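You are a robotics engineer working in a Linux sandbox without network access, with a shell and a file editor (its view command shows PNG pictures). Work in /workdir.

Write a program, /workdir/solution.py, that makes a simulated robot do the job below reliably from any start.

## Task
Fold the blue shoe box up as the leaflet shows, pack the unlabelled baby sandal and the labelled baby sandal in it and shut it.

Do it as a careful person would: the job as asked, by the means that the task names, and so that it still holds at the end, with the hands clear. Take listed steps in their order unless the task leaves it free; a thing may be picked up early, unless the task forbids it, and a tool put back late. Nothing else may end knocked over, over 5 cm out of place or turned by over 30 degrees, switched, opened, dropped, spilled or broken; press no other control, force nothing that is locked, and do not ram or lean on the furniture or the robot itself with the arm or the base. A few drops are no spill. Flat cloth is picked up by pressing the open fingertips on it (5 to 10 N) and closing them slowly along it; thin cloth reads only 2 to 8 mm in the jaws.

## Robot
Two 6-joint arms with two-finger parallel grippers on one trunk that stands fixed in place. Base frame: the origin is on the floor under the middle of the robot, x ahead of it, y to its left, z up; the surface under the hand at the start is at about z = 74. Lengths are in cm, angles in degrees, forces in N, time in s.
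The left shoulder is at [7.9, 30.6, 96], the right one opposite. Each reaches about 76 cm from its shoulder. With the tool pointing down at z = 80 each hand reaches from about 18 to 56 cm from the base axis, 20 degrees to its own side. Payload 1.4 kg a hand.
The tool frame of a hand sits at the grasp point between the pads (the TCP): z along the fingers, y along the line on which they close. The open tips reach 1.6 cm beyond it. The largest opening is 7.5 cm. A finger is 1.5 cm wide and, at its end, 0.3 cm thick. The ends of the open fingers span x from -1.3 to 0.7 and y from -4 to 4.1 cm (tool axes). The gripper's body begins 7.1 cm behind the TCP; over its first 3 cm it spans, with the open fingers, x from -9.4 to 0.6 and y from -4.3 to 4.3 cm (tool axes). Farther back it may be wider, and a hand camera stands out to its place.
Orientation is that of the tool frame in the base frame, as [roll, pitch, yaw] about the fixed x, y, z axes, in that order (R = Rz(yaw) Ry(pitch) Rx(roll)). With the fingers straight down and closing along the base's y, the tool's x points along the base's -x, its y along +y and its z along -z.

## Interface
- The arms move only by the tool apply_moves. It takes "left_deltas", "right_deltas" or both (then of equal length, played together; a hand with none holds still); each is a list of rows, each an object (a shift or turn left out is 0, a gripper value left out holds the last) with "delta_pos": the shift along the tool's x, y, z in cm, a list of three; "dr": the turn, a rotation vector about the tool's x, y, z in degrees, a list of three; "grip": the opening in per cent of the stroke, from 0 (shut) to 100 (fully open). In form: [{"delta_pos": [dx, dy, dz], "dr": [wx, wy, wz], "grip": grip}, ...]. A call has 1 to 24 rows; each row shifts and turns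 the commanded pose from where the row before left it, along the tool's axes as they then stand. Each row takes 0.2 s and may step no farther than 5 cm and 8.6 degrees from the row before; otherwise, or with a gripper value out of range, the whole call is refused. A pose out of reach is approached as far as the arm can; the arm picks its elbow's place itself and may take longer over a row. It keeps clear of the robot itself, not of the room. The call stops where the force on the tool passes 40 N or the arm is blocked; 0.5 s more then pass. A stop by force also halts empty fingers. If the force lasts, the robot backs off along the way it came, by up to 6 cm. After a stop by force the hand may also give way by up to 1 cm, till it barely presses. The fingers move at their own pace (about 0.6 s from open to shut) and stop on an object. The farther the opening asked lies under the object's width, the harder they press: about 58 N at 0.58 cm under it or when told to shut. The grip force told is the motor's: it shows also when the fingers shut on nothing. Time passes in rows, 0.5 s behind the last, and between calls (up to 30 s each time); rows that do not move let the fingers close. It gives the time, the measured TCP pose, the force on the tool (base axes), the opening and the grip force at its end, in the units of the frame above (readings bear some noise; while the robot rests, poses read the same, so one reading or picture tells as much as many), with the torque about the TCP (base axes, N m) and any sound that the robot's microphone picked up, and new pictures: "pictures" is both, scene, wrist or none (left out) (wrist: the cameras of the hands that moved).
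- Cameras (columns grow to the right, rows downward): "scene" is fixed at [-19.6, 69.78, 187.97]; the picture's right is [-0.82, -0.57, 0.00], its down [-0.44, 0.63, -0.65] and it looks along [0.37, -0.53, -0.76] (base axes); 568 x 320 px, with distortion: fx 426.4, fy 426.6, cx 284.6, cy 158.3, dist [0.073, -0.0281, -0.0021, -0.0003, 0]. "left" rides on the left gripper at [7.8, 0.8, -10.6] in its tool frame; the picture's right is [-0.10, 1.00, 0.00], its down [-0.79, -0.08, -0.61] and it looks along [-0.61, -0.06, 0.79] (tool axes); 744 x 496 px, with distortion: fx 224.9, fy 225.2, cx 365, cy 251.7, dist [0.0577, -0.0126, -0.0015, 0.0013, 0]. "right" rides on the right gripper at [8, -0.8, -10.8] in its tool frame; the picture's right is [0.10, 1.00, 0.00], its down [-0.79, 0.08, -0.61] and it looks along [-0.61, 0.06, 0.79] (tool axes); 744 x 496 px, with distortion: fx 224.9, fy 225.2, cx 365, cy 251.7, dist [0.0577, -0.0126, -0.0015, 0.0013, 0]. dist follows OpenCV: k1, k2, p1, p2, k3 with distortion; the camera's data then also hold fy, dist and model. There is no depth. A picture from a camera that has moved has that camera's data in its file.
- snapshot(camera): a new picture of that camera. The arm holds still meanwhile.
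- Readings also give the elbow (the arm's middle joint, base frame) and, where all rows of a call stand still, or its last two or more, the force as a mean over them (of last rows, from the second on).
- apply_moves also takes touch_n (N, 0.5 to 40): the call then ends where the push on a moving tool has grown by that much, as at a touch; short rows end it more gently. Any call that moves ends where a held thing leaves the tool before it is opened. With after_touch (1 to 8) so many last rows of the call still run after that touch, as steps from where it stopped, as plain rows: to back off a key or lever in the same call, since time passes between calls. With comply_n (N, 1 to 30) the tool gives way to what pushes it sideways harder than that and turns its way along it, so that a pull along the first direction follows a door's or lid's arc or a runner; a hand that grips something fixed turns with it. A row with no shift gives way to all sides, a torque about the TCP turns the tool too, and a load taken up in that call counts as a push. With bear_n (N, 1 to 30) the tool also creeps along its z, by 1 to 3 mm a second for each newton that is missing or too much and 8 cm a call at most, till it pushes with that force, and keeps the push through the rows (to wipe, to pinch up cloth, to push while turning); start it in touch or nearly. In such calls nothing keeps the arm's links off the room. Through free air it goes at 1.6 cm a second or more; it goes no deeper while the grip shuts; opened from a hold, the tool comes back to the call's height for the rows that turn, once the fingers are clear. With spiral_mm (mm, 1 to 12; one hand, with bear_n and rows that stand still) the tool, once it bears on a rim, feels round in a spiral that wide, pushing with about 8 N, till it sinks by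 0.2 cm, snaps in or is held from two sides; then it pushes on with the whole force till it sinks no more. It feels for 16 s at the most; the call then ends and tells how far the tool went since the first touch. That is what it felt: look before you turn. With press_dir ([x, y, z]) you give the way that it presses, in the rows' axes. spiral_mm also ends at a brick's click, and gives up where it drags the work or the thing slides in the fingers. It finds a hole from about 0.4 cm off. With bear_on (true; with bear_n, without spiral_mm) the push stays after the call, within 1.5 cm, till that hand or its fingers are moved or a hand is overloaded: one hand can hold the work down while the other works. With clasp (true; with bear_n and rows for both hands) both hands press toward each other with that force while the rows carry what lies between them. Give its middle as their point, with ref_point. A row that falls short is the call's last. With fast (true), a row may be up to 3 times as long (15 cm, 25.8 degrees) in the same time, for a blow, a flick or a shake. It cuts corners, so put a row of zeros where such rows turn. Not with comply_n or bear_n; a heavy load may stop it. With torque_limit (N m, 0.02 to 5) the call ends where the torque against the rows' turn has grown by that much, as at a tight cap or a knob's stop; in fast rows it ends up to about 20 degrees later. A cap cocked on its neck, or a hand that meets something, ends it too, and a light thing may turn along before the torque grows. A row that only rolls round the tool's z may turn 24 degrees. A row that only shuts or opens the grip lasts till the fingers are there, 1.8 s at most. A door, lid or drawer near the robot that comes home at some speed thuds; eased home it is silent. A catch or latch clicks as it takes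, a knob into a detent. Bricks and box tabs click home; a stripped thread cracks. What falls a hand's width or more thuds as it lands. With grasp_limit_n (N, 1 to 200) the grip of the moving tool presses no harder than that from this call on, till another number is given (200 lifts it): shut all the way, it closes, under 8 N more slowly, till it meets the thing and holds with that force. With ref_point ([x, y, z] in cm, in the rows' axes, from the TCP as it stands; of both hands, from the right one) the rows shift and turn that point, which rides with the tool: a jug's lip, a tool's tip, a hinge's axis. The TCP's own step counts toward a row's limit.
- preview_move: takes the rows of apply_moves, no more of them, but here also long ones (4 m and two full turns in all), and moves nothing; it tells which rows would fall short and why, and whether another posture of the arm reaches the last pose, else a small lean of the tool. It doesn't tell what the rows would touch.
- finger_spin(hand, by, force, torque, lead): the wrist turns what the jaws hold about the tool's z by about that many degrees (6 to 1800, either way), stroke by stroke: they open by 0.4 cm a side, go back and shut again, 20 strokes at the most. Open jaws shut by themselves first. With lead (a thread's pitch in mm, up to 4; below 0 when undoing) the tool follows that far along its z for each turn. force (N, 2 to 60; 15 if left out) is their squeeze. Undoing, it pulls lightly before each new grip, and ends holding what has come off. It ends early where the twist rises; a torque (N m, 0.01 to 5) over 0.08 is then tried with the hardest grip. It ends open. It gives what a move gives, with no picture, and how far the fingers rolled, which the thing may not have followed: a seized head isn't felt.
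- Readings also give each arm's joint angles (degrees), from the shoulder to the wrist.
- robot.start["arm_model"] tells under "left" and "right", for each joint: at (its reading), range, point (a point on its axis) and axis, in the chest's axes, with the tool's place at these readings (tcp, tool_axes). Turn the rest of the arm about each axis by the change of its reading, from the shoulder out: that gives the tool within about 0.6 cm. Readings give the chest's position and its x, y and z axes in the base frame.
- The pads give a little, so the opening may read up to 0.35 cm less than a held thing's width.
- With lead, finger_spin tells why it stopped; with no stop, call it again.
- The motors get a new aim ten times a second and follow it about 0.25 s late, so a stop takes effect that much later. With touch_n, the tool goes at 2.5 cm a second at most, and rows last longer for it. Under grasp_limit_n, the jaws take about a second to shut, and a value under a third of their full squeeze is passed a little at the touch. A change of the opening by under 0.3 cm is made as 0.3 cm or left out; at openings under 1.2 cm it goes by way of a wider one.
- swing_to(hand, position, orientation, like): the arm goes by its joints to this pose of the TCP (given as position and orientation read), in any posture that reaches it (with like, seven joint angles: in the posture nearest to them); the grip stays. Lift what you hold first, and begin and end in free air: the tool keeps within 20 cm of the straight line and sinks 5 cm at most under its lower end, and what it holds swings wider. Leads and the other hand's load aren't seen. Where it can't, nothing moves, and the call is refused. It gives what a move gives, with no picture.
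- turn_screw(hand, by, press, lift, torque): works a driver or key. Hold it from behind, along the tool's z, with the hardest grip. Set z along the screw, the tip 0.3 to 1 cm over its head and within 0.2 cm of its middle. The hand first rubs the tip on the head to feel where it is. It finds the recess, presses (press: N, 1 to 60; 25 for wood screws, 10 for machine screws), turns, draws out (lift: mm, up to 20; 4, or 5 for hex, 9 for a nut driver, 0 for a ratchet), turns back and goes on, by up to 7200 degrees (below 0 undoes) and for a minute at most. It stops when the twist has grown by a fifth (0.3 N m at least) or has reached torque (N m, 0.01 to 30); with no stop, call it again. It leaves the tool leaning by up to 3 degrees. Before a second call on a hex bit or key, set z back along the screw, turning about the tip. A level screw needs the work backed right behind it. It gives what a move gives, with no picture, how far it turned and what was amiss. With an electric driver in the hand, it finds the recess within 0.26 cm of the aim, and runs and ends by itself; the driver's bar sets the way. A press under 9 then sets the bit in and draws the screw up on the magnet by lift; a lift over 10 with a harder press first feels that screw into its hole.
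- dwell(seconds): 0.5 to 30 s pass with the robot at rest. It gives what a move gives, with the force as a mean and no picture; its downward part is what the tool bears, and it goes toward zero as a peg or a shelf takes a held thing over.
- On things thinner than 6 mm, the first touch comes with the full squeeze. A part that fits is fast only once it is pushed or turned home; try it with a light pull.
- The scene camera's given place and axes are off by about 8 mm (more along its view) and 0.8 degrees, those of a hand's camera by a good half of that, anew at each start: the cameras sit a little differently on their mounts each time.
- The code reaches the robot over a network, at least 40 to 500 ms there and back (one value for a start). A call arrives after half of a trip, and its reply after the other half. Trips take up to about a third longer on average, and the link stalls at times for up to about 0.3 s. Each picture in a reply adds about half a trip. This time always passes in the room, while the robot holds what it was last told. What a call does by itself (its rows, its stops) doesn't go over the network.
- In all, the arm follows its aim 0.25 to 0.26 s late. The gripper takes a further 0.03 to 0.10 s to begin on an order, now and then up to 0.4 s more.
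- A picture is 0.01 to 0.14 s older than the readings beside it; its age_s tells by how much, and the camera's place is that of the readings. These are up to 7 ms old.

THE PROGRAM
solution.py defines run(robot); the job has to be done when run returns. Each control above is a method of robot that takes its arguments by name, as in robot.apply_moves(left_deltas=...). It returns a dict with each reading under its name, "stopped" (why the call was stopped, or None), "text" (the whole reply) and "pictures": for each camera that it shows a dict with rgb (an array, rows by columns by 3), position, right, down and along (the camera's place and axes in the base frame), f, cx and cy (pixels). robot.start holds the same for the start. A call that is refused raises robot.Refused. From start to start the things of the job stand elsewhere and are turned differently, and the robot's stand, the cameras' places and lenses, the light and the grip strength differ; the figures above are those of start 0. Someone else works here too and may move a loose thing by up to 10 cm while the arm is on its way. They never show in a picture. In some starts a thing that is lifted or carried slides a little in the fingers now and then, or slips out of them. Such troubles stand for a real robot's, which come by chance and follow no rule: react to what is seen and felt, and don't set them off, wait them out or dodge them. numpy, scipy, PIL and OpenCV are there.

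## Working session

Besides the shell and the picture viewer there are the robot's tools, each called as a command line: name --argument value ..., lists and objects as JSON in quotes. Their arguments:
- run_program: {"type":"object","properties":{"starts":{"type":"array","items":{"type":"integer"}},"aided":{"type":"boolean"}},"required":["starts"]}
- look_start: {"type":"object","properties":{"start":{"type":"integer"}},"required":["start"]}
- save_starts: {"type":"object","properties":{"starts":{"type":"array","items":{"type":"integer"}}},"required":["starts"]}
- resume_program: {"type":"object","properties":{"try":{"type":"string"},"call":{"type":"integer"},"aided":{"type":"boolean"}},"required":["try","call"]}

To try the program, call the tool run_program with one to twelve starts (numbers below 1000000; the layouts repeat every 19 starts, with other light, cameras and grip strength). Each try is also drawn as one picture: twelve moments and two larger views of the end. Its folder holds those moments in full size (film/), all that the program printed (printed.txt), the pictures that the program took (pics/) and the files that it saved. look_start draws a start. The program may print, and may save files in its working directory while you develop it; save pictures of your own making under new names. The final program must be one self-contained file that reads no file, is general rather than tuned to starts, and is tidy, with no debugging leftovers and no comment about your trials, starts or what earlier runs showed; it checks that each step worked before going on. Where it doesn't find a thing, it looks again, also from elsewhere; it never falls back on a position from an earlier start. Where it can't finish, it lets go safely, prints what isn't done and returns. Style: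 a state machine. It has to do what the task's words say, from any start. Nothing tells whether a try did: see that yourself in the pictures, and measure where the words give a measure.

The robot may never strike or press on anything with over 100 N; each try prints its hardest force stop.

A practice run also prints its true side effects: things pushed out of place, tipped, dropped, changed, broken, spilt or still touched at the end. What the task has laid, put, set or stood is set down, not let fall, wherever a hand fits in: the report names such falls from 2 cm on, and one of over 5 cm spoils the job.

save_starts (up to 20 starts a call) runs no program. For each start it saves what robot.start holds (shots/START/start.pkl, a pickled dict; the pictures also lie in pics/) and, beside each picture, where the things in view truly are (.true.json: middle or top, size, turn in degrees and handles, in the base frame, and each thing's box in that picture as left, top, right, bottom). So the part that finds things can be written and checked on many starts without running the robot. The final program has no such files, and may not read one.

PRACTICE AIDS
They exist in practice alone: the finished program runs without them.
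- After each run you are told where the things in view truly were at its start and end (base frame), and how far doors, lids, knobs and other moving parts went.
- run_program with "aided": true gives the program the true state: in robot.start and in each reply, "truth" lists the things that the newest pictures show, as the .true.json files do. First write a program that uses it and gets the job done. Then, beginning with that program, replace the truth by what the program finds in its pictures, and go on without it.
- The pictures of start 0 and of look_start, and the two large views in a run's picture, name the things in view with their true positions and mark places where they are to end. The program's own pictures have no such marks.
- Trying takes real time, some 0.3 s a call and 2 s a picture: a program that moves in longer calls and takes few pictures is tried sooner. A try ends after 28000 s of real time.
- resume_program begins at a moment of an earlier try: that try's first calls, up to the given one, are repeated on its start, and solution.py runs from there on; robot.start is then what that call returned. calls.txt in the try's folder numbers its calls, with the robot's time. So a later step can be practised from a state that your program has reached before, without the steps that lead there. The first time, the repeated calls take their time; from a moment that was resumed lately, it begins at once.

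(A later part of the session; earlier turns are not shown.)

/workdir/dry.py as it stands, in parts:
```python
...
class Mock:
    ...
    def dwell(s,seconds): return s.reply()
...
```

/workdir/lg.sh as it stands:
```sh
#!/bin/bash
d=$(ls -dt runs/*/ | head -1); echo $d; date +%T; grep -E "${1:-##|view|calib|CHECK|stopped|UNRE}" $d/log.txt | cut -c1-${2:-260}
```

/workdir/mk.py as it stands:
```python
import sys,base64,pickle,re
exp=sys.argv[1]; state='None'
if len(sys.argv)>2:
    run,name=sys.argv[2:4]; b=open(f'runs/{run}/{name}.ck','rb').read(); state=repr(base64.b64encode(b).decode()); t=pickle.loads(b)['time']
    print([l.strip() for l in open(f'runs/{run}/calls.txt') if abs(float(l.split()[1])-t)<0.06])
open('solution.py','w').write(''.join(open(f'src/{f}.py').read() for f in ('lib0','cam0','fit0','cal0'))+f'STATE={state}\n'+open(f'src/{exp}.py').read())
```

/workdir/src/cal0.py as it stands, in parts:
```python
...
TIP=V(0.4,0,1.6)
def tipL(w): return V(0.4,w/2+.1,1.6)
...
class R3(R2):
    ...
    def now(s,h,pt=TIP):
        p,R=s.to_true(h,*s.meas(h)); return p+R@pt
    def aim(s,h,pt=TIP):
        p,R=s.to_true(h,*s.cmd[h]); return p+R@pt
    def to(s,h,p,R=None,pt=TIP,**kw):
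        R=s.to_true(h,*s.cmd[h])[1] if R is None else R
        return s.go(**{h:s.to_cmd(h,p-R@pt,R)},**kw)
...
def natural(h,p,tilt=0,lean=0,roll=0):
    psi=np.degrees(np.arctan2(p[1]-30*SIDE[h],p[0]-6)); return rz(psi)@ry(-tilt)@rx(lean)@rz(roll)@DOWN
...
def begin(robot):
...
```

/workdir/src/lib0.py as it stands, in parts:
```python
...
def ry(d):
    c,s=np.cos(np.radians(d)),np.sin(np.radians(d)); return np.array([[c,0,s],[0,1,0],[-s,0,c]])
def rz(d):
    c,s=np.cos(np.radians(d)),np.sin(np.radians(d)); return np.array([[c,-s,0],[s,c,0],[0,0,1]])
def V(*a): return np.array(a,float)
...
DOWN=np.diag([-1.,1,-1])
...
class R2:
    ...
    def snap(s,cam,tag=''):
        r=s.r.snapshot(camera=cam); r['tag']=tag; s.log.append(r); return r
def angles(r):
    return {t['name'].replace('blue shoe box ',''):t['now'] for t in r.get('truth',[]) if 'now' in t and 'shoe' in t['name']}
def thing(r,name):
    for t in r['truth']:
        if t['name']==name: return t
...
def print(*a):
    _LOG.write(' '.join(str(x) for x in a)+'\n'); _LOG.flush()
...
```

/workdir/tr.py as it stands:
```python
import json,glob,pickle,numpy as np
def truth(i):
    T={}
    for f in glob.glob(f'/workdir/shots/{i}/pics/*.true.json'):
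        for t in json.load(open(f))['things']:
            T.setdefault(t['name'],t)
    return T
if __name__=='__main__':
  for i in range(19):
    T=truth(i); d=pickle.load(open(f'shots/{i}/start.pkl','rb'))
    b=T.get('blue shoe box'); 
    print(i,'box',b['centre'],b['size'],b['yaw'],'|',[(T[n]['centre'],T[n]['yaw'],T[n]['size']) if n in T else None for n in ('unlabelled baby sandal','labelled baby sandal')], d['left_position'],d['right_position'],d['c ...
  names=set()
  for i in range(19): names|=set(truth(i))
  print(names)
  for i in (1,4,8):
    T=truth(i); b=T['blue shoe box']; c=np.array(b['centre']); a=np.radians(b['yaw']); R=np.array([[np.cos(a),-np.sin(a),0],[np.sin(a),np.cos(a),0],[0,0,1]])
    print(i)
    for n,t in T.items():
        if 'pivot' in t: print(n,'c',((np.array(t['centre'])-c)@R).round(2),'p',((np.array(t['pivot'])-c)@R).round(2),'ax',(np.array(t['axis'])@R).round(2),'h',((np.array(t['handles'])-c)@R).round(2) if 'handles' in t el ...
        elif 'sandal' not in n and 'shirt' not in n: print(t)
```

View /workdir/start0/pics/000_scene.png

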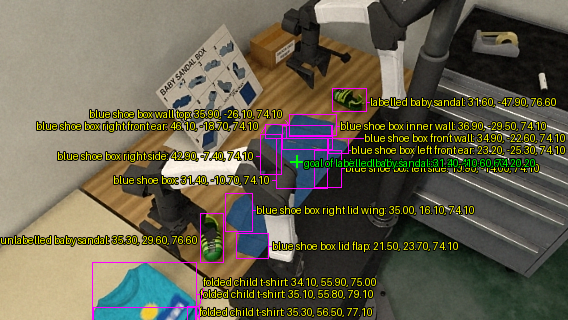

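```bash
cd /workdir; ls v runs/010_start15 runs/010_start15/film; cat runs/010_start15/printed.txt | head -30; python3 -c "
from tr import truth
import json
for k,v in truth(15).items(): print(k, json.dumps(v)[:600])
"
```

```text
runs/010_start15:
calls.txt
film
film.png
log.txt
pics
printed.txt
solution.py

runs/010_start15/film:
00_54s.png
01_60s.png
02_66s.png
03_73s.png
04_78s.png
05_84s.png
06_97s.png
07_103s.png
08_109s.png
09_116s.png
10_141s.png
11_141s.png

v:
a.png
b.png
mean.png
s0.png
sc_a.png
sc_b.png
blue shoe box {"name": "blue shoe box", "centre": [36.0, -11.9, 74.1], "size": [17.2, 18.1, 0.2], "yaw": 2.0, "tilt": 0, "foot_top_z": [74.0, 74.2], "box": [254, 129, 314, 179]}
unlabelled baby sandal {"name": "unlabelled baby sandal", "centre": [31.0, 37.4, 76.6], "size": [6.6, 14.5, 5.2], "yaw": -78.0, "tilt": 0, "foot_top_z": [74.0, 79.2], "box": [201, 252, 243, 279]}
blue shoe box inside {"name": "blue shoe box inside", "top": [36.0, -11.7, 74.2], "size": [14.6, 14.6], "yaw": 2.0}
labelled baby sandal {"name": "labelled baby sandal", "centre": [30.4, -47.1, 76.6], "size": [6.6, 14.5, 5.2], "yaw": 114.0, "tilt": 0, "foot_top_z": [74.0, 79.2], "box": [319, 88, 353, 106]}
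folded child t-shirt {"name": "folded child t-shirt", "centre": [35.1, 60.8, 79.1], "size": [18.9, 22.9, 2.1], "yaw": -90.0, "tilt": 0, "foot_top_z": [77.9, 80.4], "box": [125, 284, 209, 323]}
blue shoe box lid flap {"name": "blue shoe box lid flap", "centre": [34.5, 23.9, 74.1], "handles": [[34.5, 26.2, 74.1]], "moves": "turns", "axis": [1.0, 0.04, 0.0], "pivot": [34.7, 21.1, 74.1], "now": 0.0, "shut_open": [90.0, 0.0], "box": [216, 222, 257, 245]}
tape dispenser {"name": "tape dispenser", "centre": [-7.0, -73.0, 99.6], "size": [15.0, 5.8, 7.2], "yaw": -160.0, "tilt": 0, "foot_top_z": [96.0, 103.2], "box": [455, 35, 484, 59]}
blue shoe box lid {"name": "blue shoe box lid", "centre": [35.0, 12.5, 74.1], "moves": "turns", "axis": [1.0, 0.04, 0.0], "pivot": [35.4, 3.8, 74.1], "now": -0.0, "shut_open": [90.0, 0.0], "box": [235, 176, 285, 213]}
blue shoe box left lid wing {"name": "blue shoe box left lid wing", "centre": [24.1, 12.4, 74.1], "handles": [[21.6, 14.0, 74.1]], "moves": "turns", "axis": [-0.04, 1.0, 0.0], "pivot": [26.8, 12.2, 74.1], "now": -0.0, "shut_open": [90.0, 0.0]}
blue shoe box inner wall {"name": "blue shoe box inner wall", "centre": [36.8, -31.4, 74.1], "handles": [[36.9, -33.9, 74.1]], "moves": "turns", "axis": [-1.0, -0.04, 0.0], "pivot": [36.6, -28.1, 74.1], "now": -0.0, "shut_open": [90.0, 0.0], "box": [285, 107, 327, 132]}
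blue shoe box left front ear {"name": "blue shoe box left front ear", "centre": [24.5, -24.1, 74.1], "handles": [[25.9, -26.3, 74.1]], "moves": "turns", "axis": [-1.0, -0.04, 0.0], "pivot": [24.3, -21.1, 74.1], "now": -0.0, "shut_open": [90.0, 0.0], "box": [314, 135, 332, 151]}
blue shoe box wall top {"name": "blue shoe box wall top", "centre": [36.6, -27.9, 74.1], "moves": "turns", "axis": [-1.0, -0.04, 0.0], "pivot": [36.6, -27.6, 74.1], "now": -0.0, "shut_open": [90.0, 0.0], "box": [284, 118, 321, 132]}
blue shoe box right lid wing {"name": "blue shoe box right lid wing", "centre": [45.8, 13.3, 74.1], "handles": [[48.2, 15.1, 74.1]], "moves": "turns", "axis": [0.04, -1.0, 0.0], "pivot": [43.2, 12.8, 74.1], "now": 0.0, "shut_open": [90.0, 0.0], "box": [216, 176, 245, 194]}
blue shoe box front wall {"name": "blue shoe box front wall", "centre": [36.5, -24.3, 74.1], "moves": "turns", "axis": [-1.0, -0.04, 0.0], "pivot": [36.3, -20.9, 74.1], "now": -0.0, "shut_open": [90.0, 0.0], "box": [276, 118, 321, 145]}
```

View /workdir/runs/010_start15/film.png

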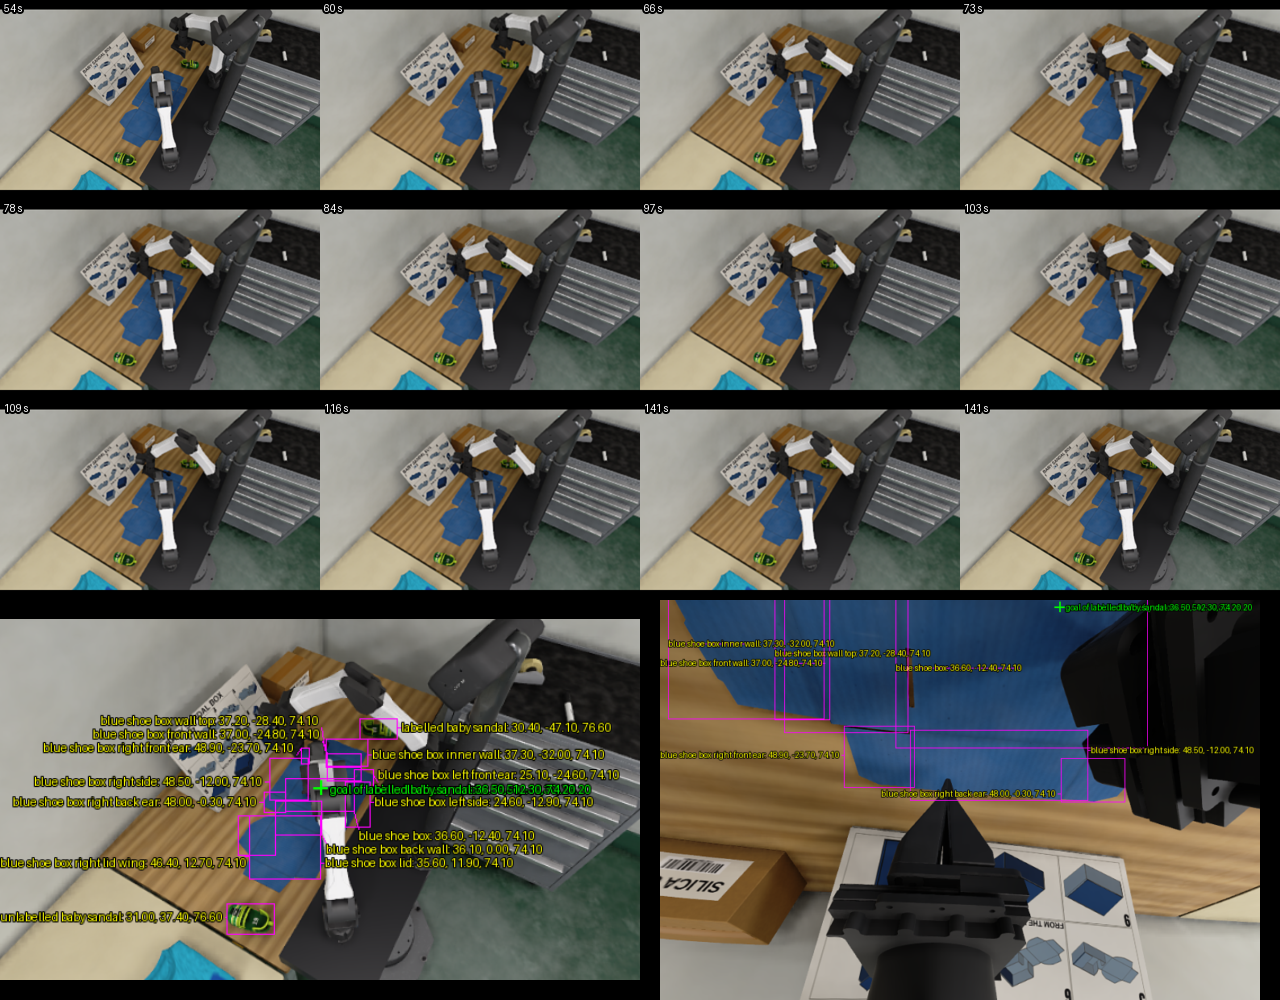

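```bash
cd /workdir; sed -n '/^def run/,$p' runs/008_start15/solution.py; sed -n '/^def run/,$p' runs/009_start15/solution.py; grep '##' runs/009_start15/log.txt | cut -c1-220 | head -70
```

```text
def run(robot):
    m=begin(robot); pl=m.cal.places[-1]; B=rz(pl[2]); O=V(pl[0],pl[1],m.cal.table)
    W=lambda *a: O+B@V(*a)
    def st(tag,h='right',pt=TIP):
        b=thing(m.last,'blue shoe box'); print('   ##',tag,'tip',B.T@(m.now(h,pt)-O),'aim',B.T@(m.aim(h,pt)-O),'F',m.last[h+'_contact_force'],b and (b['centre'],b['yaw']),{k:v for k,v in angles(m.last).items() if abs(v)>.2})
    p=W(0,3,3); m.to('left',p,natural('left',p,15),joint=True,grip=60,hold=1)
    for z in (1,.6,.3,.1,-.1,-.3,-.5,-.7):
        m.to('left',W(0,3,z),hold=2); st('press','left')
    checkpoint(m,'hold')
    R=B@tool(V(0,.17,-1),V(0,1,0))
    m.to('right',W(0,-24.5,4),B@rx(25)@DOWN,pt=tipR(7.5),joint=True,grip=100,hold=1)
    pt=tipR(7.5)
    for z in (1,.5,.3,.1,-.1,-.3):
        m.to('right',W(0,-24.5,z),pt=pt,hold=2); st('press',pt=pt)
    m.snap('right')
    for y in (-23.5,-23,-22.6,-22.2,-21.8):
        m.to('right',W(0,y,-.2),pt=pt,hold=2); st('slide',pt=pt)
    m.snap('right')
    for z in (.2,.6,1,1.5,2,3):
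        m.to('right',W(0,-21.8+z*.3,z),pt=pt,hold=1); st('lift',pt=pt)
    m.snap('right'); m.snap('scene')
    m.to('right',W(0,-27,3),pt=pt,hold=1); st('off',pt=pt)
def run(robot):
    m=begin(robot); pl=m.cal.places[-1]; B=rz(pl[2]); O=V(pl[0],pl[1],m.cal.table+.3)
    W=lambda *a: O+B@V(*a)
    def st(tag,h='right',pt=TIP):
        b=thing(m.last,'blue shoe box'); print('   ##',tag,'tip',B.T@(m.now(h,pt)-O),'F',m.last[h+'_contact_force'],b and (b['centre'][:2],b['yaw']),{k:v for k,v in angles(m.last).items() if abs(v)>.2})
    m.to('left',W(0,3,-2.8),hold=2); st('press','left')
    trials=[('pad0',B@rx(0)@DOWN,tipR(7.5),100),('pad10',B@rx(10)@DOWN,tipR(7.5),100),('pad45',B@rx(45)@DOWN,tipR(7.5),100),('pad58',B@rx(58)@DOWN,tipR(7.5),100),
      ('back0',B@rx(0)@rz(90)@DOWN,TIP,0),('back40',B@rx(40)@rz(75)@DOWN,TIP,0),('front0',B@rz(-90)@DOWN,TIP,0),('front15',B@rx(15)@rz(-90)@DOWN,TIP,0),('front35',B@rx(35)@rz(-90)@DOWN,TIP,0)]
    for name,R,pt,g in trials:
        m.to('right',W(0,-24.2,4),R,pt=pt,joint=True,grip=g)
        m.to('right',W(0,-24.2,-.5),pt=pt,hold=1,step=1.5); st(name+' down',pt=pt)
        m.to('right',W(0,-20.3,-.3),pt=pt,hold=1,step=.7); st(name+' in',pt=pt)
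        m.to('right',W(0,-20.6,.8),pt=pt,hold=1,step=.3); st(name+' up',pt=pt)
        m.to('right',W(0,-20.6,1.8),pt=pt,hold=1,step=.3,pictures='wrist'); st(name+' up',pt=pt)
        m.to('right',W(0,-25,3),pt=pt,hold=1); st('off',pt=pt)
   ## press tip [-0.    2.96  0.03] F [-3.3, 4.6, 9.2] ([36.0, -11.9], 2.0) {}
   ## pad0 down tip [  0.04 -24.36   0.14] F [-1.5, 0.1, 5.3] ([36.0, -11.9], 2.0) {'inner wall': 0.3, 'wall top': -0.3}
   ## pad0 in tip [  0.02 -20.86   0.25] F [-1.0, -0.5, 0.3] ([36.0, -11.9], 2.0) {'inner wall': 0.3}
   ## pad0 up tip [ -0.25 -20.99   0.58] F [-3.9, 0.7, 0.2] ([36.0, -11.9], 2.0) {'inner wall': 0.3}
   ## pad0 up tip [ -0.19 -20.97   1.57] F [-3.5, 0.1, -0.1] ([36.1, -11.9], 2.0) {'inner wall': 0.3}
   ## off tip [ -0.21 -25.12   2.72] F [-4.1, 1.9, 0.0] ([36.1, -11.9], 2.0) {'inner wall': 0.3}
   ## pad10 down tip [  0.1  -24.33  -0.17] F [0.4, -0.2, 2.5] ([36.1, -11.9], 2.0) {'inner wall': 0.3}
   ## pad10 in tip [  0.18 -22.61  -0.22] F [1.6, -6.4, -0.1] ([36.1, -12.0], 2.0) {}
   ## pad10 up tip [  0.12 -22.62   0.71] F [0.5, -4.4, -0.7] ([36.1, -11.9], 2.0) {'inner wall': 1.1, 'wall top': 1.3, 'front wall': 2.8}
   ## pad10 up tip [  0.12 -22.53   1.6 ] F [0.0, -3.0, -1.4] ([36.1, -11.9], 2.0) {'inner wall': 2.8, 'wall top': 3.1, 'front wall': 4.7}
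   ## off tip [ -0.03 -25.25   2.76] F [-1.9, 0.2, -0.4] ([36.1, -12.0], 2.0) {'inner wall': 0.8, 'wall top': 0.7}
   ## pad45 down tip [  0.14 -24.23   0.29] F [-0.9, 0.4, 4.3] ([36.1, -12.0], 2.0) {'inner wall': 0.8, 'wall top': 0.7}
   ## pad45 in tip [  0.59 -22.56   0.22] F [-0.6, -7.2, 6.0] ([36.1, -12.0], 2.0) {'inner wall': 0.8, 'wall top': 0.7}
   ## pad45 up tip [  0.59 -22.57   0.25] F [1.9, -5.9, 0.1] ([36.1, -12.0], 2.0) {'inner wall': 0.8, 'wall top': 0.7}
   ## pad45 up tip [  0.03 -20.97   1.37] F [0.9, -0.1, -0.4] ([36.1, -12.0], 2.0) {'inner wall': 0.8, 'wall top': 0.7}
   ## off tip [ -0.03 -24.87   3.09] F [-2.2, 1.2, 0.2] ([36.1, -12.0], 2.0) {'inner wall': 0.8, 'wall top': 0.7}
   ## pad58 down tip [  0.67 -24.06   1.57] F [0.5, 1.8, 4.7] ([36.1, -12.0], 2.0) {'inner wall': 0.7, 'wall top': 0.7}
   ## pad58 in tip [  0.65 -22.61   0.39] F [1.5, -8.9, 6.1] ([36.1, -12.0], 2.0) {'inner wall': 0.4}
   ## pad58 up tip [  0.65 -22.62   0.45] F [1.8, -7.7, 2.2] ([36.1, -11.9], 2.0) {'inner wall': 0.4}
   ## pad58 up tip [  0.6  -22.62   0.74] F [5.1, -7.7, -3.5] ([36.1, -11.9], 2.0) {'inner wall': 0.4, 'wall top': 0.5, 'front wall': 0.9}
   ## off tip [  0.14 -24.91   3.15] F [-1.9, 2.7, 0.4] ([36.1, -11.9], 2.0) {'inner wall': 0.6, 'wall top': 0.8}
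   ## back0 down tip [  0.18 -24.16  -0.37] F [-0.7, -0.2, 0.4] ([36.1, -11.9], 2.0) {'inner wall': 0.6, 'wall top': 0.8}
   ## back0 in tip [  0.13 -23.53   0.32] F [0.5, -7.9, -0.1] ([36.1, -11.9], 2.0) {'inner wall': 2.3, 'wall top': 2.4, 'front wall': 0.3}
   ## back0 up tip [  0.14 -23.45   1.3 ] F [0.2, -6.2, -0.4] ([36.1, -11.9], 2.0) {'inner wall': 3.9, 'wall top': 4.1, 'front wall': 2.7}
   ## back0 up tip [ -0.17 -20.95   1.59] F [-0.3, -0.2, -1.2] ([36.1, -11.9], 2.0) {'inner wall': 0.5, 'wall top': 0.3}
   ## off tip [ -0.14 -25.12   2.68] F [0.1, 0.4, -0.5] ([36.1, -11.9], 2.0) {'inner wall': 0.5, 'wall top': 0.3}
   ## back40 down tip [  0.19 -24.34   0.22] F [-1.1, -1.8, 7.0] ([36.1, -11.9], 2.0) {'inner wall': 0.5, 'wall top': 0.3}
   ## back40 in tip [  0.72 -22.54   0.16] F [0.0, -7.3, 6.3] ([36.1, -11.9], 2.0) {}
   ## back40 up tip [  0.54 -22.29   0.38] F [1.2, -3.2, -0.3] ([36.1, -11.9], 2.0) {}
   ## back40 up tip [ -0.07 -20.88   1.44] F [2.0, -0.9, 0.0] ([36.1, -11.9], 2.0) {}
   ## off tip [  0.11 -25.02   2.85] F [-1.4, 0.7, 0.4] ([36.1, -11.9], 2.0) {}
   ## front0 down tip [  0.15 -24.19  -0.13] F [1.1, -1.2, 1.8] ([36.1, -11.9], 2.0) {}
   ## front0 in tip [  0.37 -22.74  -0.19] F [1.7, -5.8, 2.4] ([36.1, -11.9], 2.0) {}
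   ## front0 up tip [  0.27 -22.73   0.43] F [-1.1, -3.2, -0.9] ([36.1, -11.9], 2.0) {'inner wall': 0.9, 'wall top': 1.0, 'front wall': 1.5}
   ## front0 up tip [  0.3  -22.64   1.45] F [-0.4, -4.0, 0.2] ([36.1, -11.9], 2.0) {'inner wall': 2.6, 'wall top': 2.9, 'front wall': 4.0}
   ## off tip [ -0.03 -25.2    3.12] F [-0.9, 0.8, 1.1] ([36.1, -11.9], 2.0) {'inner wall': 0.9, 'wall top': 0.7}
   ## front15 down tip [  0.3  -24.3    0.24] F [-2.7, 1.0, 5.8] ([36.1, -11.9], 2.0) {'inner wall': 0.9, 'wall top': 0.7}
   ## front15 in tip [  1.79 -22.72   0.15] F [-0.7, -7.3, 3.9] ([36.1, -11.9], 2.0) {'inner wall': 0.8, 'wall top': 0.7}
   ## front15 up tip [  1.15 -22.73   0.32] F [0.6, -3.8, -0.6] ([36.1, -11.9], 2.0) {'inner wall': 0.8, 'wall top': 0.7}
   ## front15 up tip [ -0.16 -20.82   1.48] F [0.0, -0.8, -0.7] ([36.1, -11.9], 2.0) {'inner wall': 0.7, 'wall top': 0.6}
   ## off tip [  0.13 -25.03   3.13] F [2.2, 0.2, -1.5] ([36.1, -11.9], 2.0) {'inner wall': 0.7, 'wall top': 0.6}
   ## front35 down tip [  1.82 -24.83   2.5 ] F [1.7, -0.1, 10.7] ([36.1, -11.9], 2.0) {'inner wall': 0.7, 'wall top': 0.6}
   ## front35 in tip [  2.03 -22.89   0.74] F [0.6, -8.1, 8.1] ([36.1, -11.9], 2.0) {'inner wall': 0.7, 'wall top': 0.6}
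   ## front35 up tip [  0.65 -21.3    1.43] F [0.7, -1.4, 1.6] ([36.1, -11.9], 2.0) {}
   ## front35 up tip [ -0.03 -20.72   1.47] F [0.7, -0.6, -0.5] ([36.1, -11.9], 2.0) {}
   ## off tip [  0.1  -24.94   3.18] F [-1.8, 1.0, 0.7] ([36.1, -11.9], 2.0) {}
```

```bash
cd /workdir; cat > src/e3.py <<'EOF'
def run(robot):
    m=begin(robot); pl=m.cal.places[-1]; B=rz(pl[2]); O=V(pl[0],pl[1],m.cal.table+.2)
    W=lambda *a: O+B@V(*a)
    def st(tag,h='right',pt=TIP):
        b=thing(m.last,'blue shoe box'); print('   ##',tag,'t',m.last['time'],'tip',B.T@(m.now(h,pt)-O),'aim',B.T@(m.aim(h,pt)-O),b and (b['centre'],b['yaw']),{k:v for k,v in angles(m.last).items() if abs(v)>.9})
    m.to('left',W(0,3,-2.8),hold=2); st('press','left')
    y=-4
    R=B@ry(-10)@rz(90)@DOWN; pt=tipL(7.5)
    m.to('right',W(-17,y,4),R,pt=pt,joint=True,grip=100)
    m.to('right',W(-17,y,-.5),pt=pt,hold=1,step=1.5); st('down',pt=pt)
    m.to('right',W(-13,y,-.3),pt=pt,hold=1,step=.7,pictures='both'); st('in',pt=pt)
    def arc(a,r): return W(-8.6-r*np.cos(np.radians(a)),y,r*np.sin(np.radians(a)))
    for a,r in ((10,4.6),(20,4.6),(30,4.7),(40,4.8),(50,5)):
        m.to('right',arc(a,r),pt=pt,hold=2,step=.4); st(f'arc {a}',pt=pt)
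    m.snap('right'); m.snap('left')
    def back(lst):
        for a in lst:
            m.to('right',arc(a,5),pt=pt,hold=3,step=.6); st(f'to {a}',pt=pt)
    back((30,15,30,50,70,90,75,60,45,60,80,100,115))
    m.snap('right'); m.snap('left')
    back((100,85,70,55))
    m.last=robot.dwell(seconds=20); st('wait');m.snap('right')
    back((80,100,115))
    m.last=robot.dwell(seconds=20); st('wait')
    back((100,85,70,55))
    m.last=robot.dwell(seconds=20); st('wait');m.snap('right')
EOF
python3 mk.py e3 008_start15 hold && python3 dry.py 15; tail -5 /tmp/dry/log.txt | cut -c1-200
```

```text
['21 55.4 s apply_moves']
dry ok 43 calls 66 s
 right t 62.6 cmd [ 28.9  -16.    80.79] err [0. 0. 0.] [-0. -0.  0.] F [0.6, 0.3, -0.8] w 7.5 q [ 42.  13. 134.  27.  -5.  51.]  
   ## to 70 t 62.6 tip [-10.31  -4.     4.7 ] aim [-10.31  -4.     4.7 ] ([36.0, -11.9, 74.1], 2.0) {}
 right t 64.4 cmd [ 27.74 -16.06  80.19] err [0. 0. 0.] [-0. -0.  0.] F [0.6, 0.3, -0.8] w 7.5 q [ 44.  12. 136.  25.  -5.  50.]  
   ## to 55 t 64.4 tip [-11.47  -4.     4.1 ] aim [-11.47  -4.     4.1 ] ([36.0, -11.9, 74.1], 2.0) {}
   ## wait t 65.0 tip [-7.68 -4.    4.76] aim [-7.68 -4.    4.76] ([36.0, -11.9, 74.1], 2.0) {}
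```

resume_program --try "008_start15" --call 21 --aided true

```text
start 15: the program ran to its end; ended at 180 s after 42 calls; force stops 0; side effects: bx box is still touched; picture: runs/011_start15/film.png
truly, at the start (base frame, cm): blue shoe box middle [36.0, -11.9, 74.1], turned 2.0 degrees; unlabelled baby sandal middle [31.0, 37.4, 76.6], turned -78.0 degrees; blue shoe box inside top [36.0, -11.7, 74.2], turned 2.0 degrees; labelled baby sandal middle [30.4, -47.1, 76.6], turned 114.0 degrees; folded child t-shirt middle [35.1, 60.8, 79.1], turned -90.0 degrees; blue shoe box lid flap middle [34.5, 23.9, 74.1], turned to 0.0 degrees (shut 90.0, open 0.0); folded child t-shirt middle [35.3, 61.5, 77.1], turned -89.0 degrees; folded child t-shirt middle [34.1, 60.9, 75.0], turned -91.0 degrees; tape dispenser middle [-7.0, -73.0, 99.6], turned -160.0 degrees; blue shoe box lid middle [35.0, 12.5, 74.1], turned to -0.0 degrees (shut 90.0, open 0.0); blue shoe box left lid wing middle [24.1, 12.4, 74.1], turned to -0.0 degrees (shut 90.0, open 0.0); blue shoe box inner wall middle [36.8, -31.4, 74.1], turned to -0.0 degrees (shut 90.0, open 0.0); blue shoe box left front ear middle [24.5, -24.1, 74.1], turned to -0.0 degrees (shut 90.0, open 0.0); blue shoe box wall top middle [36.6, -27.9, 74.1], turned to -0.0 degrees (shut 90.0, open 0.0); blue shoe box right lid wing middle [45.8, 13.3, 74.1], turned to 0.0 degrees (shut 90.0, open 0.0); blue shoe box front wall middle [36.5, -24.3, 74.1], turned to -0.0 degrees (shut 90.0, open 0.0)
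truly, at the end (base frame, cm): blue shoe box middle [36.1, -12.0, 74.1], turned 2.0 degrees; unlabelled baby sandal middle [31.0, 37.4, 76.6], turned -78.0 degrees; blue shoe box inside top [36.1, -11.9, 74.2], turned 2.0 degrees; labelled baby sandal middle [30.4, -47.1, 76.6], turned 114.0 degrees; blue shoe box back wall middle [35.6, 0.4, 74.1], turned to 0.0 degrees (shut 90.0, open 0.0); blue shoe box front wall middle [36.6, -24.4, 74.1], turned to -0.0 degrees (shut 90.0, open 0.0); blue shoe box wall top middle [36.8, -28.0, 74.1], turned to -0.0 degrees (shut 90.0, open 0.0); blue shoe box left front ear middle [24.7, -24.2, 74.1], turned to -0.0 degrees (shut 90.0, open 0.0); blue shoe box right side middle [48.1, -11.5, 74.1], turned to 0.0 degrees (shut 90.0, open 0.0); blue shoe box left side middle [24.2, -12.5, 74.1], turned to 0.0 degrees (shut 90.0, open 0.0); blue shoe box inner wall middle [36.9, -31.6, 74.1], turned to -0.0 degrees (shut 90.0, open 0.0); blue shoe box right back ear middle [47.6, 0.2, 74.1], turned to 0.1 degrees (shut 90.0, open 0.0); blue shoe box left back ear middle [23.7, -0.8, 74.1], turned to 0.0 degrees (shut 90.0, open 0.0); blue shoe box right front ear middle [48.5, -23.2, 74.1], turned to -0.0 degrees (shut 90.0, open 0.0); blue shoe box lid middle [35.1, 12.3, 74.1], turned to -0.0 degrees (shut 90.0, open 0.0); blue shoe box right lid wing middle [46.0, 13.2, 74.1], turned to 0.0 degrees (shut 90.0, open 0.0)
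truly, parts that move: blue shoe box lid flap turns from 90 (shut) to 0 (open) degrees: 0 at the start, 0 to 0 on the way, 0 at the end; blue shoe box lid turns from 90 (shut) to 0 (open) degrees: -0 at the start, -0 to -0 on the way, -0 at the end; blue shoe box left lid wing turns from 90 (shut) to 0 (open) degrees: -0 at the start, -0 to -0 on the way, -0 at the end; blue shoe box inner wall turns from 90 (shut) to 0 (open) degrees: -0 at the start, -0 to -0 on the way, -0 at the end; blue shoe box left front ear turns from 90 (shut) to 0 (open) degrees: -0 at the start, -0 to -0 on the way, -0 at the end; blue shoe box wall top turns from 90 (shut) to 0 (open) degrees: -0 at the start, -0 to -0 on the way, -0 at the end; blue shoe box right lid wing turns from 90 (shut) to 0 (open) degrees: 0 at the start, 0 to 0 on the way, 0 at the end; blue shoe box front wall turns from 90 (shut) to 0 (open) degrees: -0 at the start, -0 to -0 on the way, -0 at the end
```

```bash
cd /workdir; ./lg.sh '##|stopped|UNRE' 220
```

```text
runs/011_start15/
21:25:22
   ## press t 56.8 tip [-0.01  2.96  0.12] aim [-0.   3.  -2.8] ([36.0, -11.9, 74.1], 2.0) {}
   ## down t 60.7 tip [-9.54 -9.14  7.99] aim [-17.   -4.   -0.5] ([36.0, -11.9, 74.1], 2.0) {}
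   ## in t 62.9 tip [ -6.65 -11.85   7.8 ] aim [-13.   -4.   -0.3] ([36.0, -11.9, 74.1], 2.0) {}
   ## arc 10 t 65.0 tip [ -6.79 -11.86   8.57] aim [-13.13  -4.     0.8 ] ([36.0, -11.9, 74.1], 2.0) {}
   ## arc 20 t 65.9 tip [ -6.79 -11.86   8.57] aim [-12.92  -4.     1.57] ([36.0, -11.9, 74.1], 2.0) {}
   ## arc 30 t 67.7 tip [ -6.84 -11.9    8.63] aim [-12.67  -4.     2.35] ([36.1, -11.9, 74.1], 2.0) {}
   ## arc 40 t 69.5 tip [ -6.84 -11.9    8.64] aim [-12.28  -4.     3.09] ([36.1, -11.9, 74.1], 2.0) {}
   ## arc 50 t 71.2 tip [ -6.7  -12.04   8.89] aim [-11.81  -4.     3.83] ([36.1, -11.9, 74.1], 2.0) {}
   ## to 30 t 74.0 tip [ -7.41 -11.23   7.96] aim [-12.93  -4.     2.5 ] ([36.1, -12.0, 74.1], 2.0) {}
   ## to 15 t 75.9 tip [ -7.14 -10.74   7.19] aim [-13.43  -4.     1.29] ([36.1, -12.0, 74.1], 2.0) {}
   ## to 30 t 77.9 tip [ -7.59 -11.09   7.64] aim [-12.93  -4.     2.5 ] ([36.1, -12.0, 74.1], 2.0) {}
   ## to 50 t 79.3 tip [ -6.94 -11.75   8.58] aim [-11.81  -4.     3.83] ([36.1, -12.0, 74.1], 2.0) {}
   ## to 70 t 80.2 tip [ -6.85 -11.73   8.66] aim [-10.31  -4.     4.7 ] ([36.1, -12.0, 74.1], 2.0) {}
   ## to 90 t 81.2 tip [ -6.84 -11.76   8.66] aim [-8.6 -4.   5. ] ([36.1, -12.0, 74.1], 2.0) {}
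   ## to 75 t 82.2 tip [ -6.84 -11.76   8.66] aim [-9.89 -4.    4.83] ([36.1, -12.0, 74.1], 2.0) {}
   ## to 60 t 84.2 tip [ -7.74 -11.19   8.47] aim [-11.1   -4.     4.33] ([36.1, -12.0, 74.1], 2.0) {}
   ## to 45 t 86.2 tip [ -8.09 -10.48   7.77] aim [-12.14  -4.     3.54] ([36.1, -12.0, 74.1], 2.0) {}
   ## to 60 t 88.1 tip [ -7.85 -11.1    8.34] aim [-11.1   -4.     4.33] ([36.1, -12.0, 74.1], 2.0) {}
   ## to 80 t 90.1 tip [ -6.47 -12.1    8.97] aim [-9.47 -4.    4.92] ([36.1, -12.0, 74.1], 2.0) {}
   ## to 100 t 92.1 tip [ -5.14 -13.41   8.81] aim [-7.73 -4.    4.92] ([36.1, -12.0, 74.1], 2.0) {}
   ## to 115 t 94.1 tip [ -4.31 -14.11   8.34] aim [-6.49 -4.    4.53] ([36.1, -12.0, 74.1], 2.0) {}
   ## to 100 t 96.9 tip [ -4.9  -13.37   8.65] aim [-7.73 -4.    4.92] ([36.1, -12.0, 74.1], 2.0) {}
   ## to 85 t 98.9 tip [ -5.92 -12.51   8.8 ] aim [-9.04 -4.    4.98] ([36.1, -12.0, 74.1], 2.0) {}
   ## to 70 t 100.9 tip [ -7.11 -11.77   8.67] aim [-10.31  -4.     4.7 ] ([36.1, -12.0, 74.1], 2.0) {}
   ## to 55 t 102.8 tip [ -8.07 -10.86   8.11] aim [-11.47  -4.     4.1 ] ([36.1, -12.0, 74.1], 2.0) {}
   ## wait t 123.6 tip [ -5.21 -13.35   8.51] aim [-7.68 -4.    4.76] ([36.1, -12.0, 74.1], 2.0) {}
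   ## to 80 t 126.2 tip [ -6.41 -12.02   8.92] aim [-9.47 -4.    4.92] ([36.1, -12.0, 74.1], 2.0) {}
   ## to 100 t 128.1 tip [ -5.14 -13.3    8.76] aim [-7.73 -4.    4.92] ([36.1, -12.0, 74.1], 2.0) {}
   ## to 115 t 130.1 tip [ -4.38 -14.2    8.4 ] aim [-6.49 -4.    4.53] ([36.1, -12.0, 74.1], 2.0) {}
   ## wait t 150.9 tip [ -1.45 -16.72   8.83] aim [-2.7 -4.   5.2] ([36.1, -12.0, 74.1], 2.0) {}
   ## to 100 t 152.9 tip [ -4.92 -13.48   8.73] aim [-7.73 -4.    4.92] ([36.1, -12.0, 74.1], 2.0) {}
   ## to 85 t 154.8 tip [ -5.85 -12.53   8.82] aim [-9.04 -4.    4.98] ([36.1, -12.0, 74.1], 2.0) {}
   ## to 70 t 156.8 tip [ -7.08 -11.69   8.64] aim [-10.31  -4.     4.7 ] ([36.1, -12.0, 74.1], 2.0) {}
   ## to 55 t 158.8 tip [ -7.94 -10.81   8.09] aim [-11.47  -4.     4.1 ] ([36.1, -12.0, 74.1], 2.0) {}
   ## wait t 179.5 tip [ -5.07 -13.3    8.48] aim [-7.68 -4.    4.76] ([36.1, -12.0, 74.1], 2.0) {}
```

```bash
cd /workdir; head -12 runs/011_start15/log.txt | cut -c1-300; python3 mont.py - 2 0.8 - left:0:2 right:0:1 scene:0:1; ls runs/011_start15/pics | tail -20
```

```text
 left t 56.8 cmd [ 35.78 -10.43  73.85] err [-0.05  0.01  2.93] [-0.23 -0.2   0.04] F [-4.5, 4.6, 9.4] w 4.5 q [-54.  55.  72.  35.   0.  -0.]  
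   ## press t 56.8 tip [-0.01  2.96  0.12] aim [-0.   3.  -2.8] ([36.0, -11.9, 74.1], 2.0) {}
 right t 59.5 cmd [ 22.22 -16.35  80.11] err [ 7.23 -7.26  6.13] [  2.14   3.52 -40.98] F [0.2, -0.1, 0.9] w 7.5 q [ 23.   5. 127.  45.  -4.  29.]  ['right hand out of reach, approached as far as the arm can']
 right t 60.7 cmd [ 22.21 -16.36  75.62] err [ 7.23 -7.16  8.3 ] [  2.3    3.37 -40.87] F [-3.0, -0.7, 0.8] w 7.5 q [ 23.   8. 130.  39.  -4.  29.]  ['right hand out of reach, approached as far as the arm can']
   ## down t 60.7 tip [-9.54 -9.14  7.99] aim [-17.   -4.   -0.5] ([36.0, -11.9, 74.1], 2.0) {}
 right t 62.9 cmd [ 26.21 -16.14  75.81] err [ 6.24 -9.91  7.92] [  1.71   3.16 -40.9 ] F [-1.7, -0.2, 0.0] w 7.5 q [ 16.  12. 125.  39.  -4.  36.]  
   ## in t 62.9 tip [ -6.65 -11.85   7.8 ] aim [-13.   -4.   -0.3] ([36.0, -11.9, 74.1], 2.0) {}
 right t 65.0 cmd [ 26.08 -16.15  76.9 ] err [ 6.25 -9.91  7.59] [  1.48   3.45 -40.91] F [0.1, 0.3, -1.5] w 7.5 q [ 16.  11. 124.  41.  -4.  36.]  
   ## arc 10 t 65.0 tip [ -6.79 -11.86   8.57] aim [-13.13  -4.     0.8 ] ([36.0, -11.9, 74.1], 2.0) {}
 right t 65.9 cmd [ 26.29 -16.14  77.68] err [ 6.04 -9.92  6.81] [  1.48   3.45 -40.91] F [0.5, 0.9, -1.1] w 7.5 q [ 16.  11. 124.  41.  -4.  36.]  ['right hand out of reach, approached as far as the arm can']
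   ## arc 20 t 65.9 tip [ -6.79 -11.86   8.57] aim [-12.92  -4.     1.57] ([36.0, -11.9, 74.1], 2.0) {}
 right t 67.7 cmd [ 26.54 -16.12  78.45] err [ 5.74 -9.98  6.09] [  1.4    3.58 -40.91] F [0.2, -0.5, -0.7] w 7.5 q [ 16.  11. 124.  41.  -4.  36.]  
035_right.json
035_right.png
035_scene.json
035_scene.png
042_right.json
042_right.png
043_left.json
043_left.png
061_right.json
061_right.png
062_left.json
062_left.png
070_right.json
070_right.png
083_right.json
083_right.png
```

View /workdir/runs/011_start15/film/03_86s.png

```text
The path /workdir/runs/011_start15/film/03_86s.png does not exist. Please provide a valid path.
```

```bash
cd /workdir; python3 - <<'EOF'
import pickle,json
s=pickle.load(open('shots/15/start.pkl','rb'))
print([k for k in s]); print(json.dumps(s['arm_model'])[:2500]); print(s['text'][:3000])
EOF
```

```text
['stopped', 'text', 'time', 'left_position', 'left_orientation', 'left_contact_force', 'left_ft_torque', 'left_width', 'left_grip_force', 'left_joint angles', 'left_elbow', 'right_position', 'right_orientation', 'right_contact_force', 'right_ft_torque', 'right_width', 'right_grip_force', 'right_joint angles', 'right_elbow', 'chest position', 'chest axes', 'pictures', 'arm_model']
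{"left": {"at": [-20.56, 7.05, 0.0, 104.52, 68.95, 91.0, -20.47], "range": [[-148.0, 173.0], [-88.0, 118.0], [0.0, 0.0], [2.0, 175.0], [-88.0, 88.0], [2.0, 178.0], [-118.0, 118.0]], "point": [[6.0, 30.0, -4.09], [7.87, 30.7, 0.0], [7.87, 30.7, 0.0], [10.91, 31.84, 26.2], [34.31, 40.62, 22.77], [37.94, 41.98, 15.34], [34.19, 40.64, 11.84]], "axis": [[0.0, 0.0, -1.0], [-0.3512, 0.9363, 0.0], [0.0, 0.0, 0.0], [-0.3512, 0.9363, 0.0], [-0.3512, 0.9363, 0.0], [0.9363, 0.3512, -0.0091], [0.0146, -0.0131, 0.9998]], "slides": [false, false, false, false, false, false, false], "tcp": [29.6, 40.81, -1.19], "tool_axes": [[-0.9999, -0.0016, 0.0146], [-0.0014, 0.9999, 0.0131], [-0.0146, 0.0131, -0.9998]]}, "right": {"at": [-46.83, 3.11, 0.0, 100.69, 76.16, 90.59, -46.61], "range": [[-148.0, 173.0], [-88.0, 118.0], [0.0, 0.0], [2.0, 175.0], [-88.0, 88.0], [2.0, 178.0], [-118.0, 118.0]], "point": [[6.0, -30.0, -4.09], [7.37, -31.46, 0.0], [7.37, -31.46, 0.0], [8.35, -32.5, 26.36], [25.61, -50.9, 26.34], [28.31, -53.78, 18.95], [25.58, -50.93, 15.41]], "axis": [[0.0, 0.0, 1.0], [0.7293, 0.6842, 0.0], [0.0, 0.0, 0.0], [0.7293, 0.6842, 0.0], [0.7293, 0.6842, 0.0], [-0.6842, 0.7293, -0.0008], [-0.007, -0.0076, -0.9999]], "slides": [false, false, false, false, false, false, false], "tcp": [21.09, -51.01, 2.35], "tool_axes": [[-1.0, 0.0038, 0.007], [0.0037, 1.0, -0.0077], [-0.007, -0.0076, -0.9999]]}}
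time: 0.0
left_position: [29.59, 40.81, 94.81]
left_orientation: [179.2, -0.8, -179.9]
left_contact_force: [-0.6, -0.6, -0.9]
left_ft_torque: [-0.01, 0.03, 0.0]
left_width: 7.5
left_grip_force: 0.1
left_joint angles: [-20.6, 7.1, 0.0, 104.5, 68.9, 91.0, -20.5]
left_elbow: [10.91, 31.82, 122.21]
right_position: [21.09, -51.01, 98.35]
right_orientation: [-179.6, -0.4, 179.8]
right_contact_force: [0.6, 0.3, -0.8]
right_ft_torque: [0.01, -0.02, -0.01]
right_width: 7.5
right_grip_force: 0.1
right_joint angles: [-46.8, 3.1, 0.0, 100.7, 76.2, 90.6, -46.6]
right_elbow: [8.3, -32.49, 122.42]
chest position: [0.02, -0.01, 96.0]
chest axes: [[1.0, 0.0, 0.0], [0.0, 1.0, 0.0], [0.0, 0.0, 1.0]]
```

View /workdir/v/a.png

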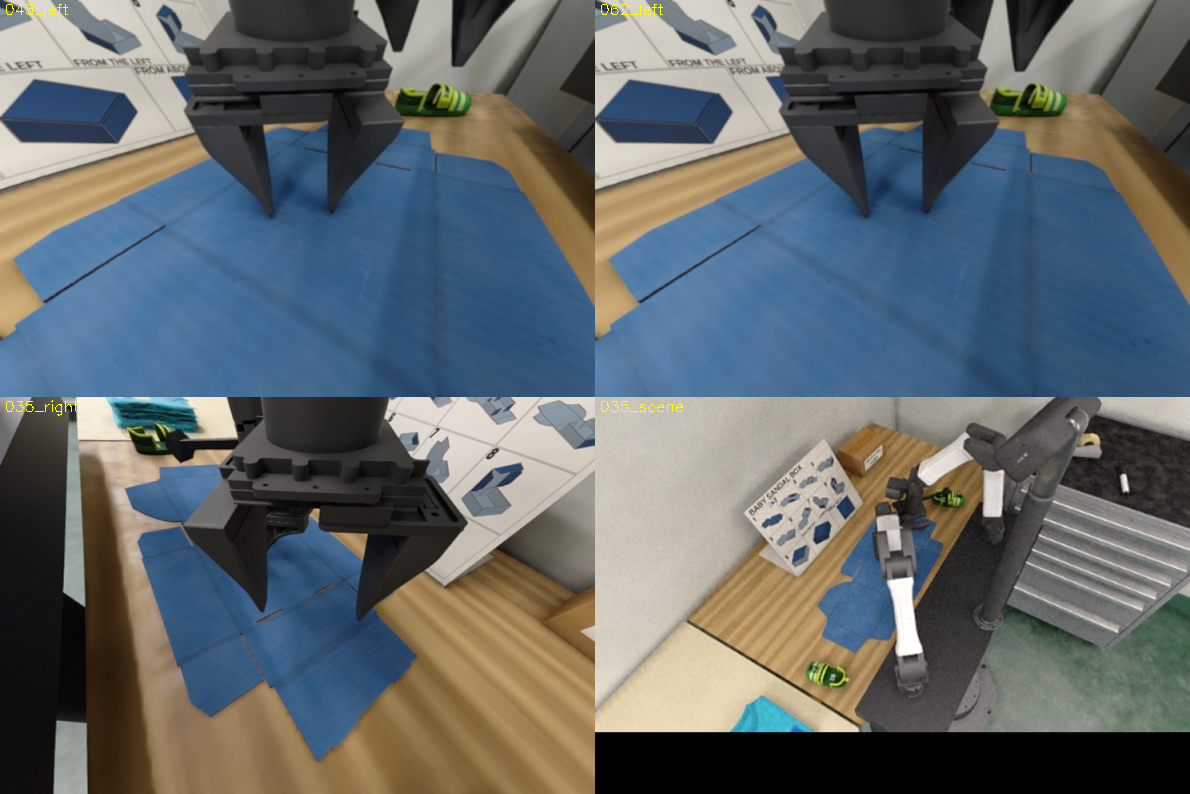

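```bash
cd /workdir; cat > src/e3.py <<'EOF'
def run(robot):
    m=begin(robot); pl=m.cal.places[-1]; B=rz(pl[2]); O=V(pl[0],pl[1],m.cal.table+.2)
    W=lambda *a: O+B@V(*a)
    def st(tag,h='right',pt=TIP):
        b=thing(m.last,'blue shoe box'); print('   ##',tag,'t',m.last['time'],'tip',B.T@(m.now(h,pt)-O),'aim',B.T@(m.aim(h,pt)-O),b and (b['centre'],b['yaw']),{k:v for k,v in angles(m.last).items() if abs(v)>.9},[k for k in m.last if 'reach' in k])
    m.to('left',W(0,3,3)); p=W(-3,7,3); m.to('left',p,natural('left',p,15,0),grip=100);m.to('left',W(-3,7,-2.8),hold=2); st('press','left')
    R=B@ry(-3)@DOWN; pt=TIP; y=-4
    m.to('right',W(17.5,y,4),R,pt=pt,joint=True,grip=0)
    m.to('right',W(17.5,y,-.5),pt=pt,hold=1,step=1.5); st('down',pt=pt)
    m.to('right',W(13,y,-.3),pt=pt,hold=1,step=.7,pictures='both'); st('in',pt=pt)
    def arc(a,r): return W(8.6+r*np.cos(np.radians(a)),y,r*np.sin(np.radians(a)))
    for a,r in ((10,4.6),(20,4.6),(30,4.7),(40,4.8),(50,5)):
        m.to('right',arc(a,r),pt=pt,hold=2,step=.4); st(f'arc {a}',pt=pt)
    m.snap('right'); m.snap('left')
    def back(lst):
        for a in lst:
            m.to('right',arc(a,5),pt=pt,hold=3,step=.6); st(f'to {a}',pt=pt)
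    back((30,15,30,50,70,90,75,60,45,60,80,100,115))
    m.snap('right'); m.snap('left')
    back((100,85,70,55))
    m.last=robot.dwell(seconds=20); st('wait');m.snap('right')
    back((80,100,115))
    m.last=robot.dwell(seconds=20); st('wait')
    back((100,85,70,55))
    m.last=robot.dwell(seconds=20); st('wait');m.snap('right')
EOF
python3 mk.py e3 008_start15 hold && python3 dry.py 15
```

```text
['21 55.4 s apply_moves']
Traceback (most recent call last):
  File "/workdir/dry.py", line 33, in <module>
    try: G['run'](m); print('dry ok',m.n,'calls',round(m.t),'s')
         ~~~~~~~~^^^
  File "<string>", line 276, in run
  File "<string>", line 242, in to
  File "<string>", line 64, in go
  File "<string>", line 70, in follow
RuntimeError: reach

ft t 4.0 cmd [32.69 -6.56 73.76] err [0. 0. 0.] [-0.  0. -0.] F [-0.6, -0.6, -0.9] w 7.5 q [-54.  49.  92.  21.   0.  -0.]  
   ## press t 4.0 tip [-3.   7.  -2.8] aim [-3.   7.  -2.8] ([36.0, -11.9, 74.1], 2.0) {} []
UNREACHABLE  right -11.88371651496258 [ 15.79  81.3   13.88  82.78   0.62 -12.97]
```

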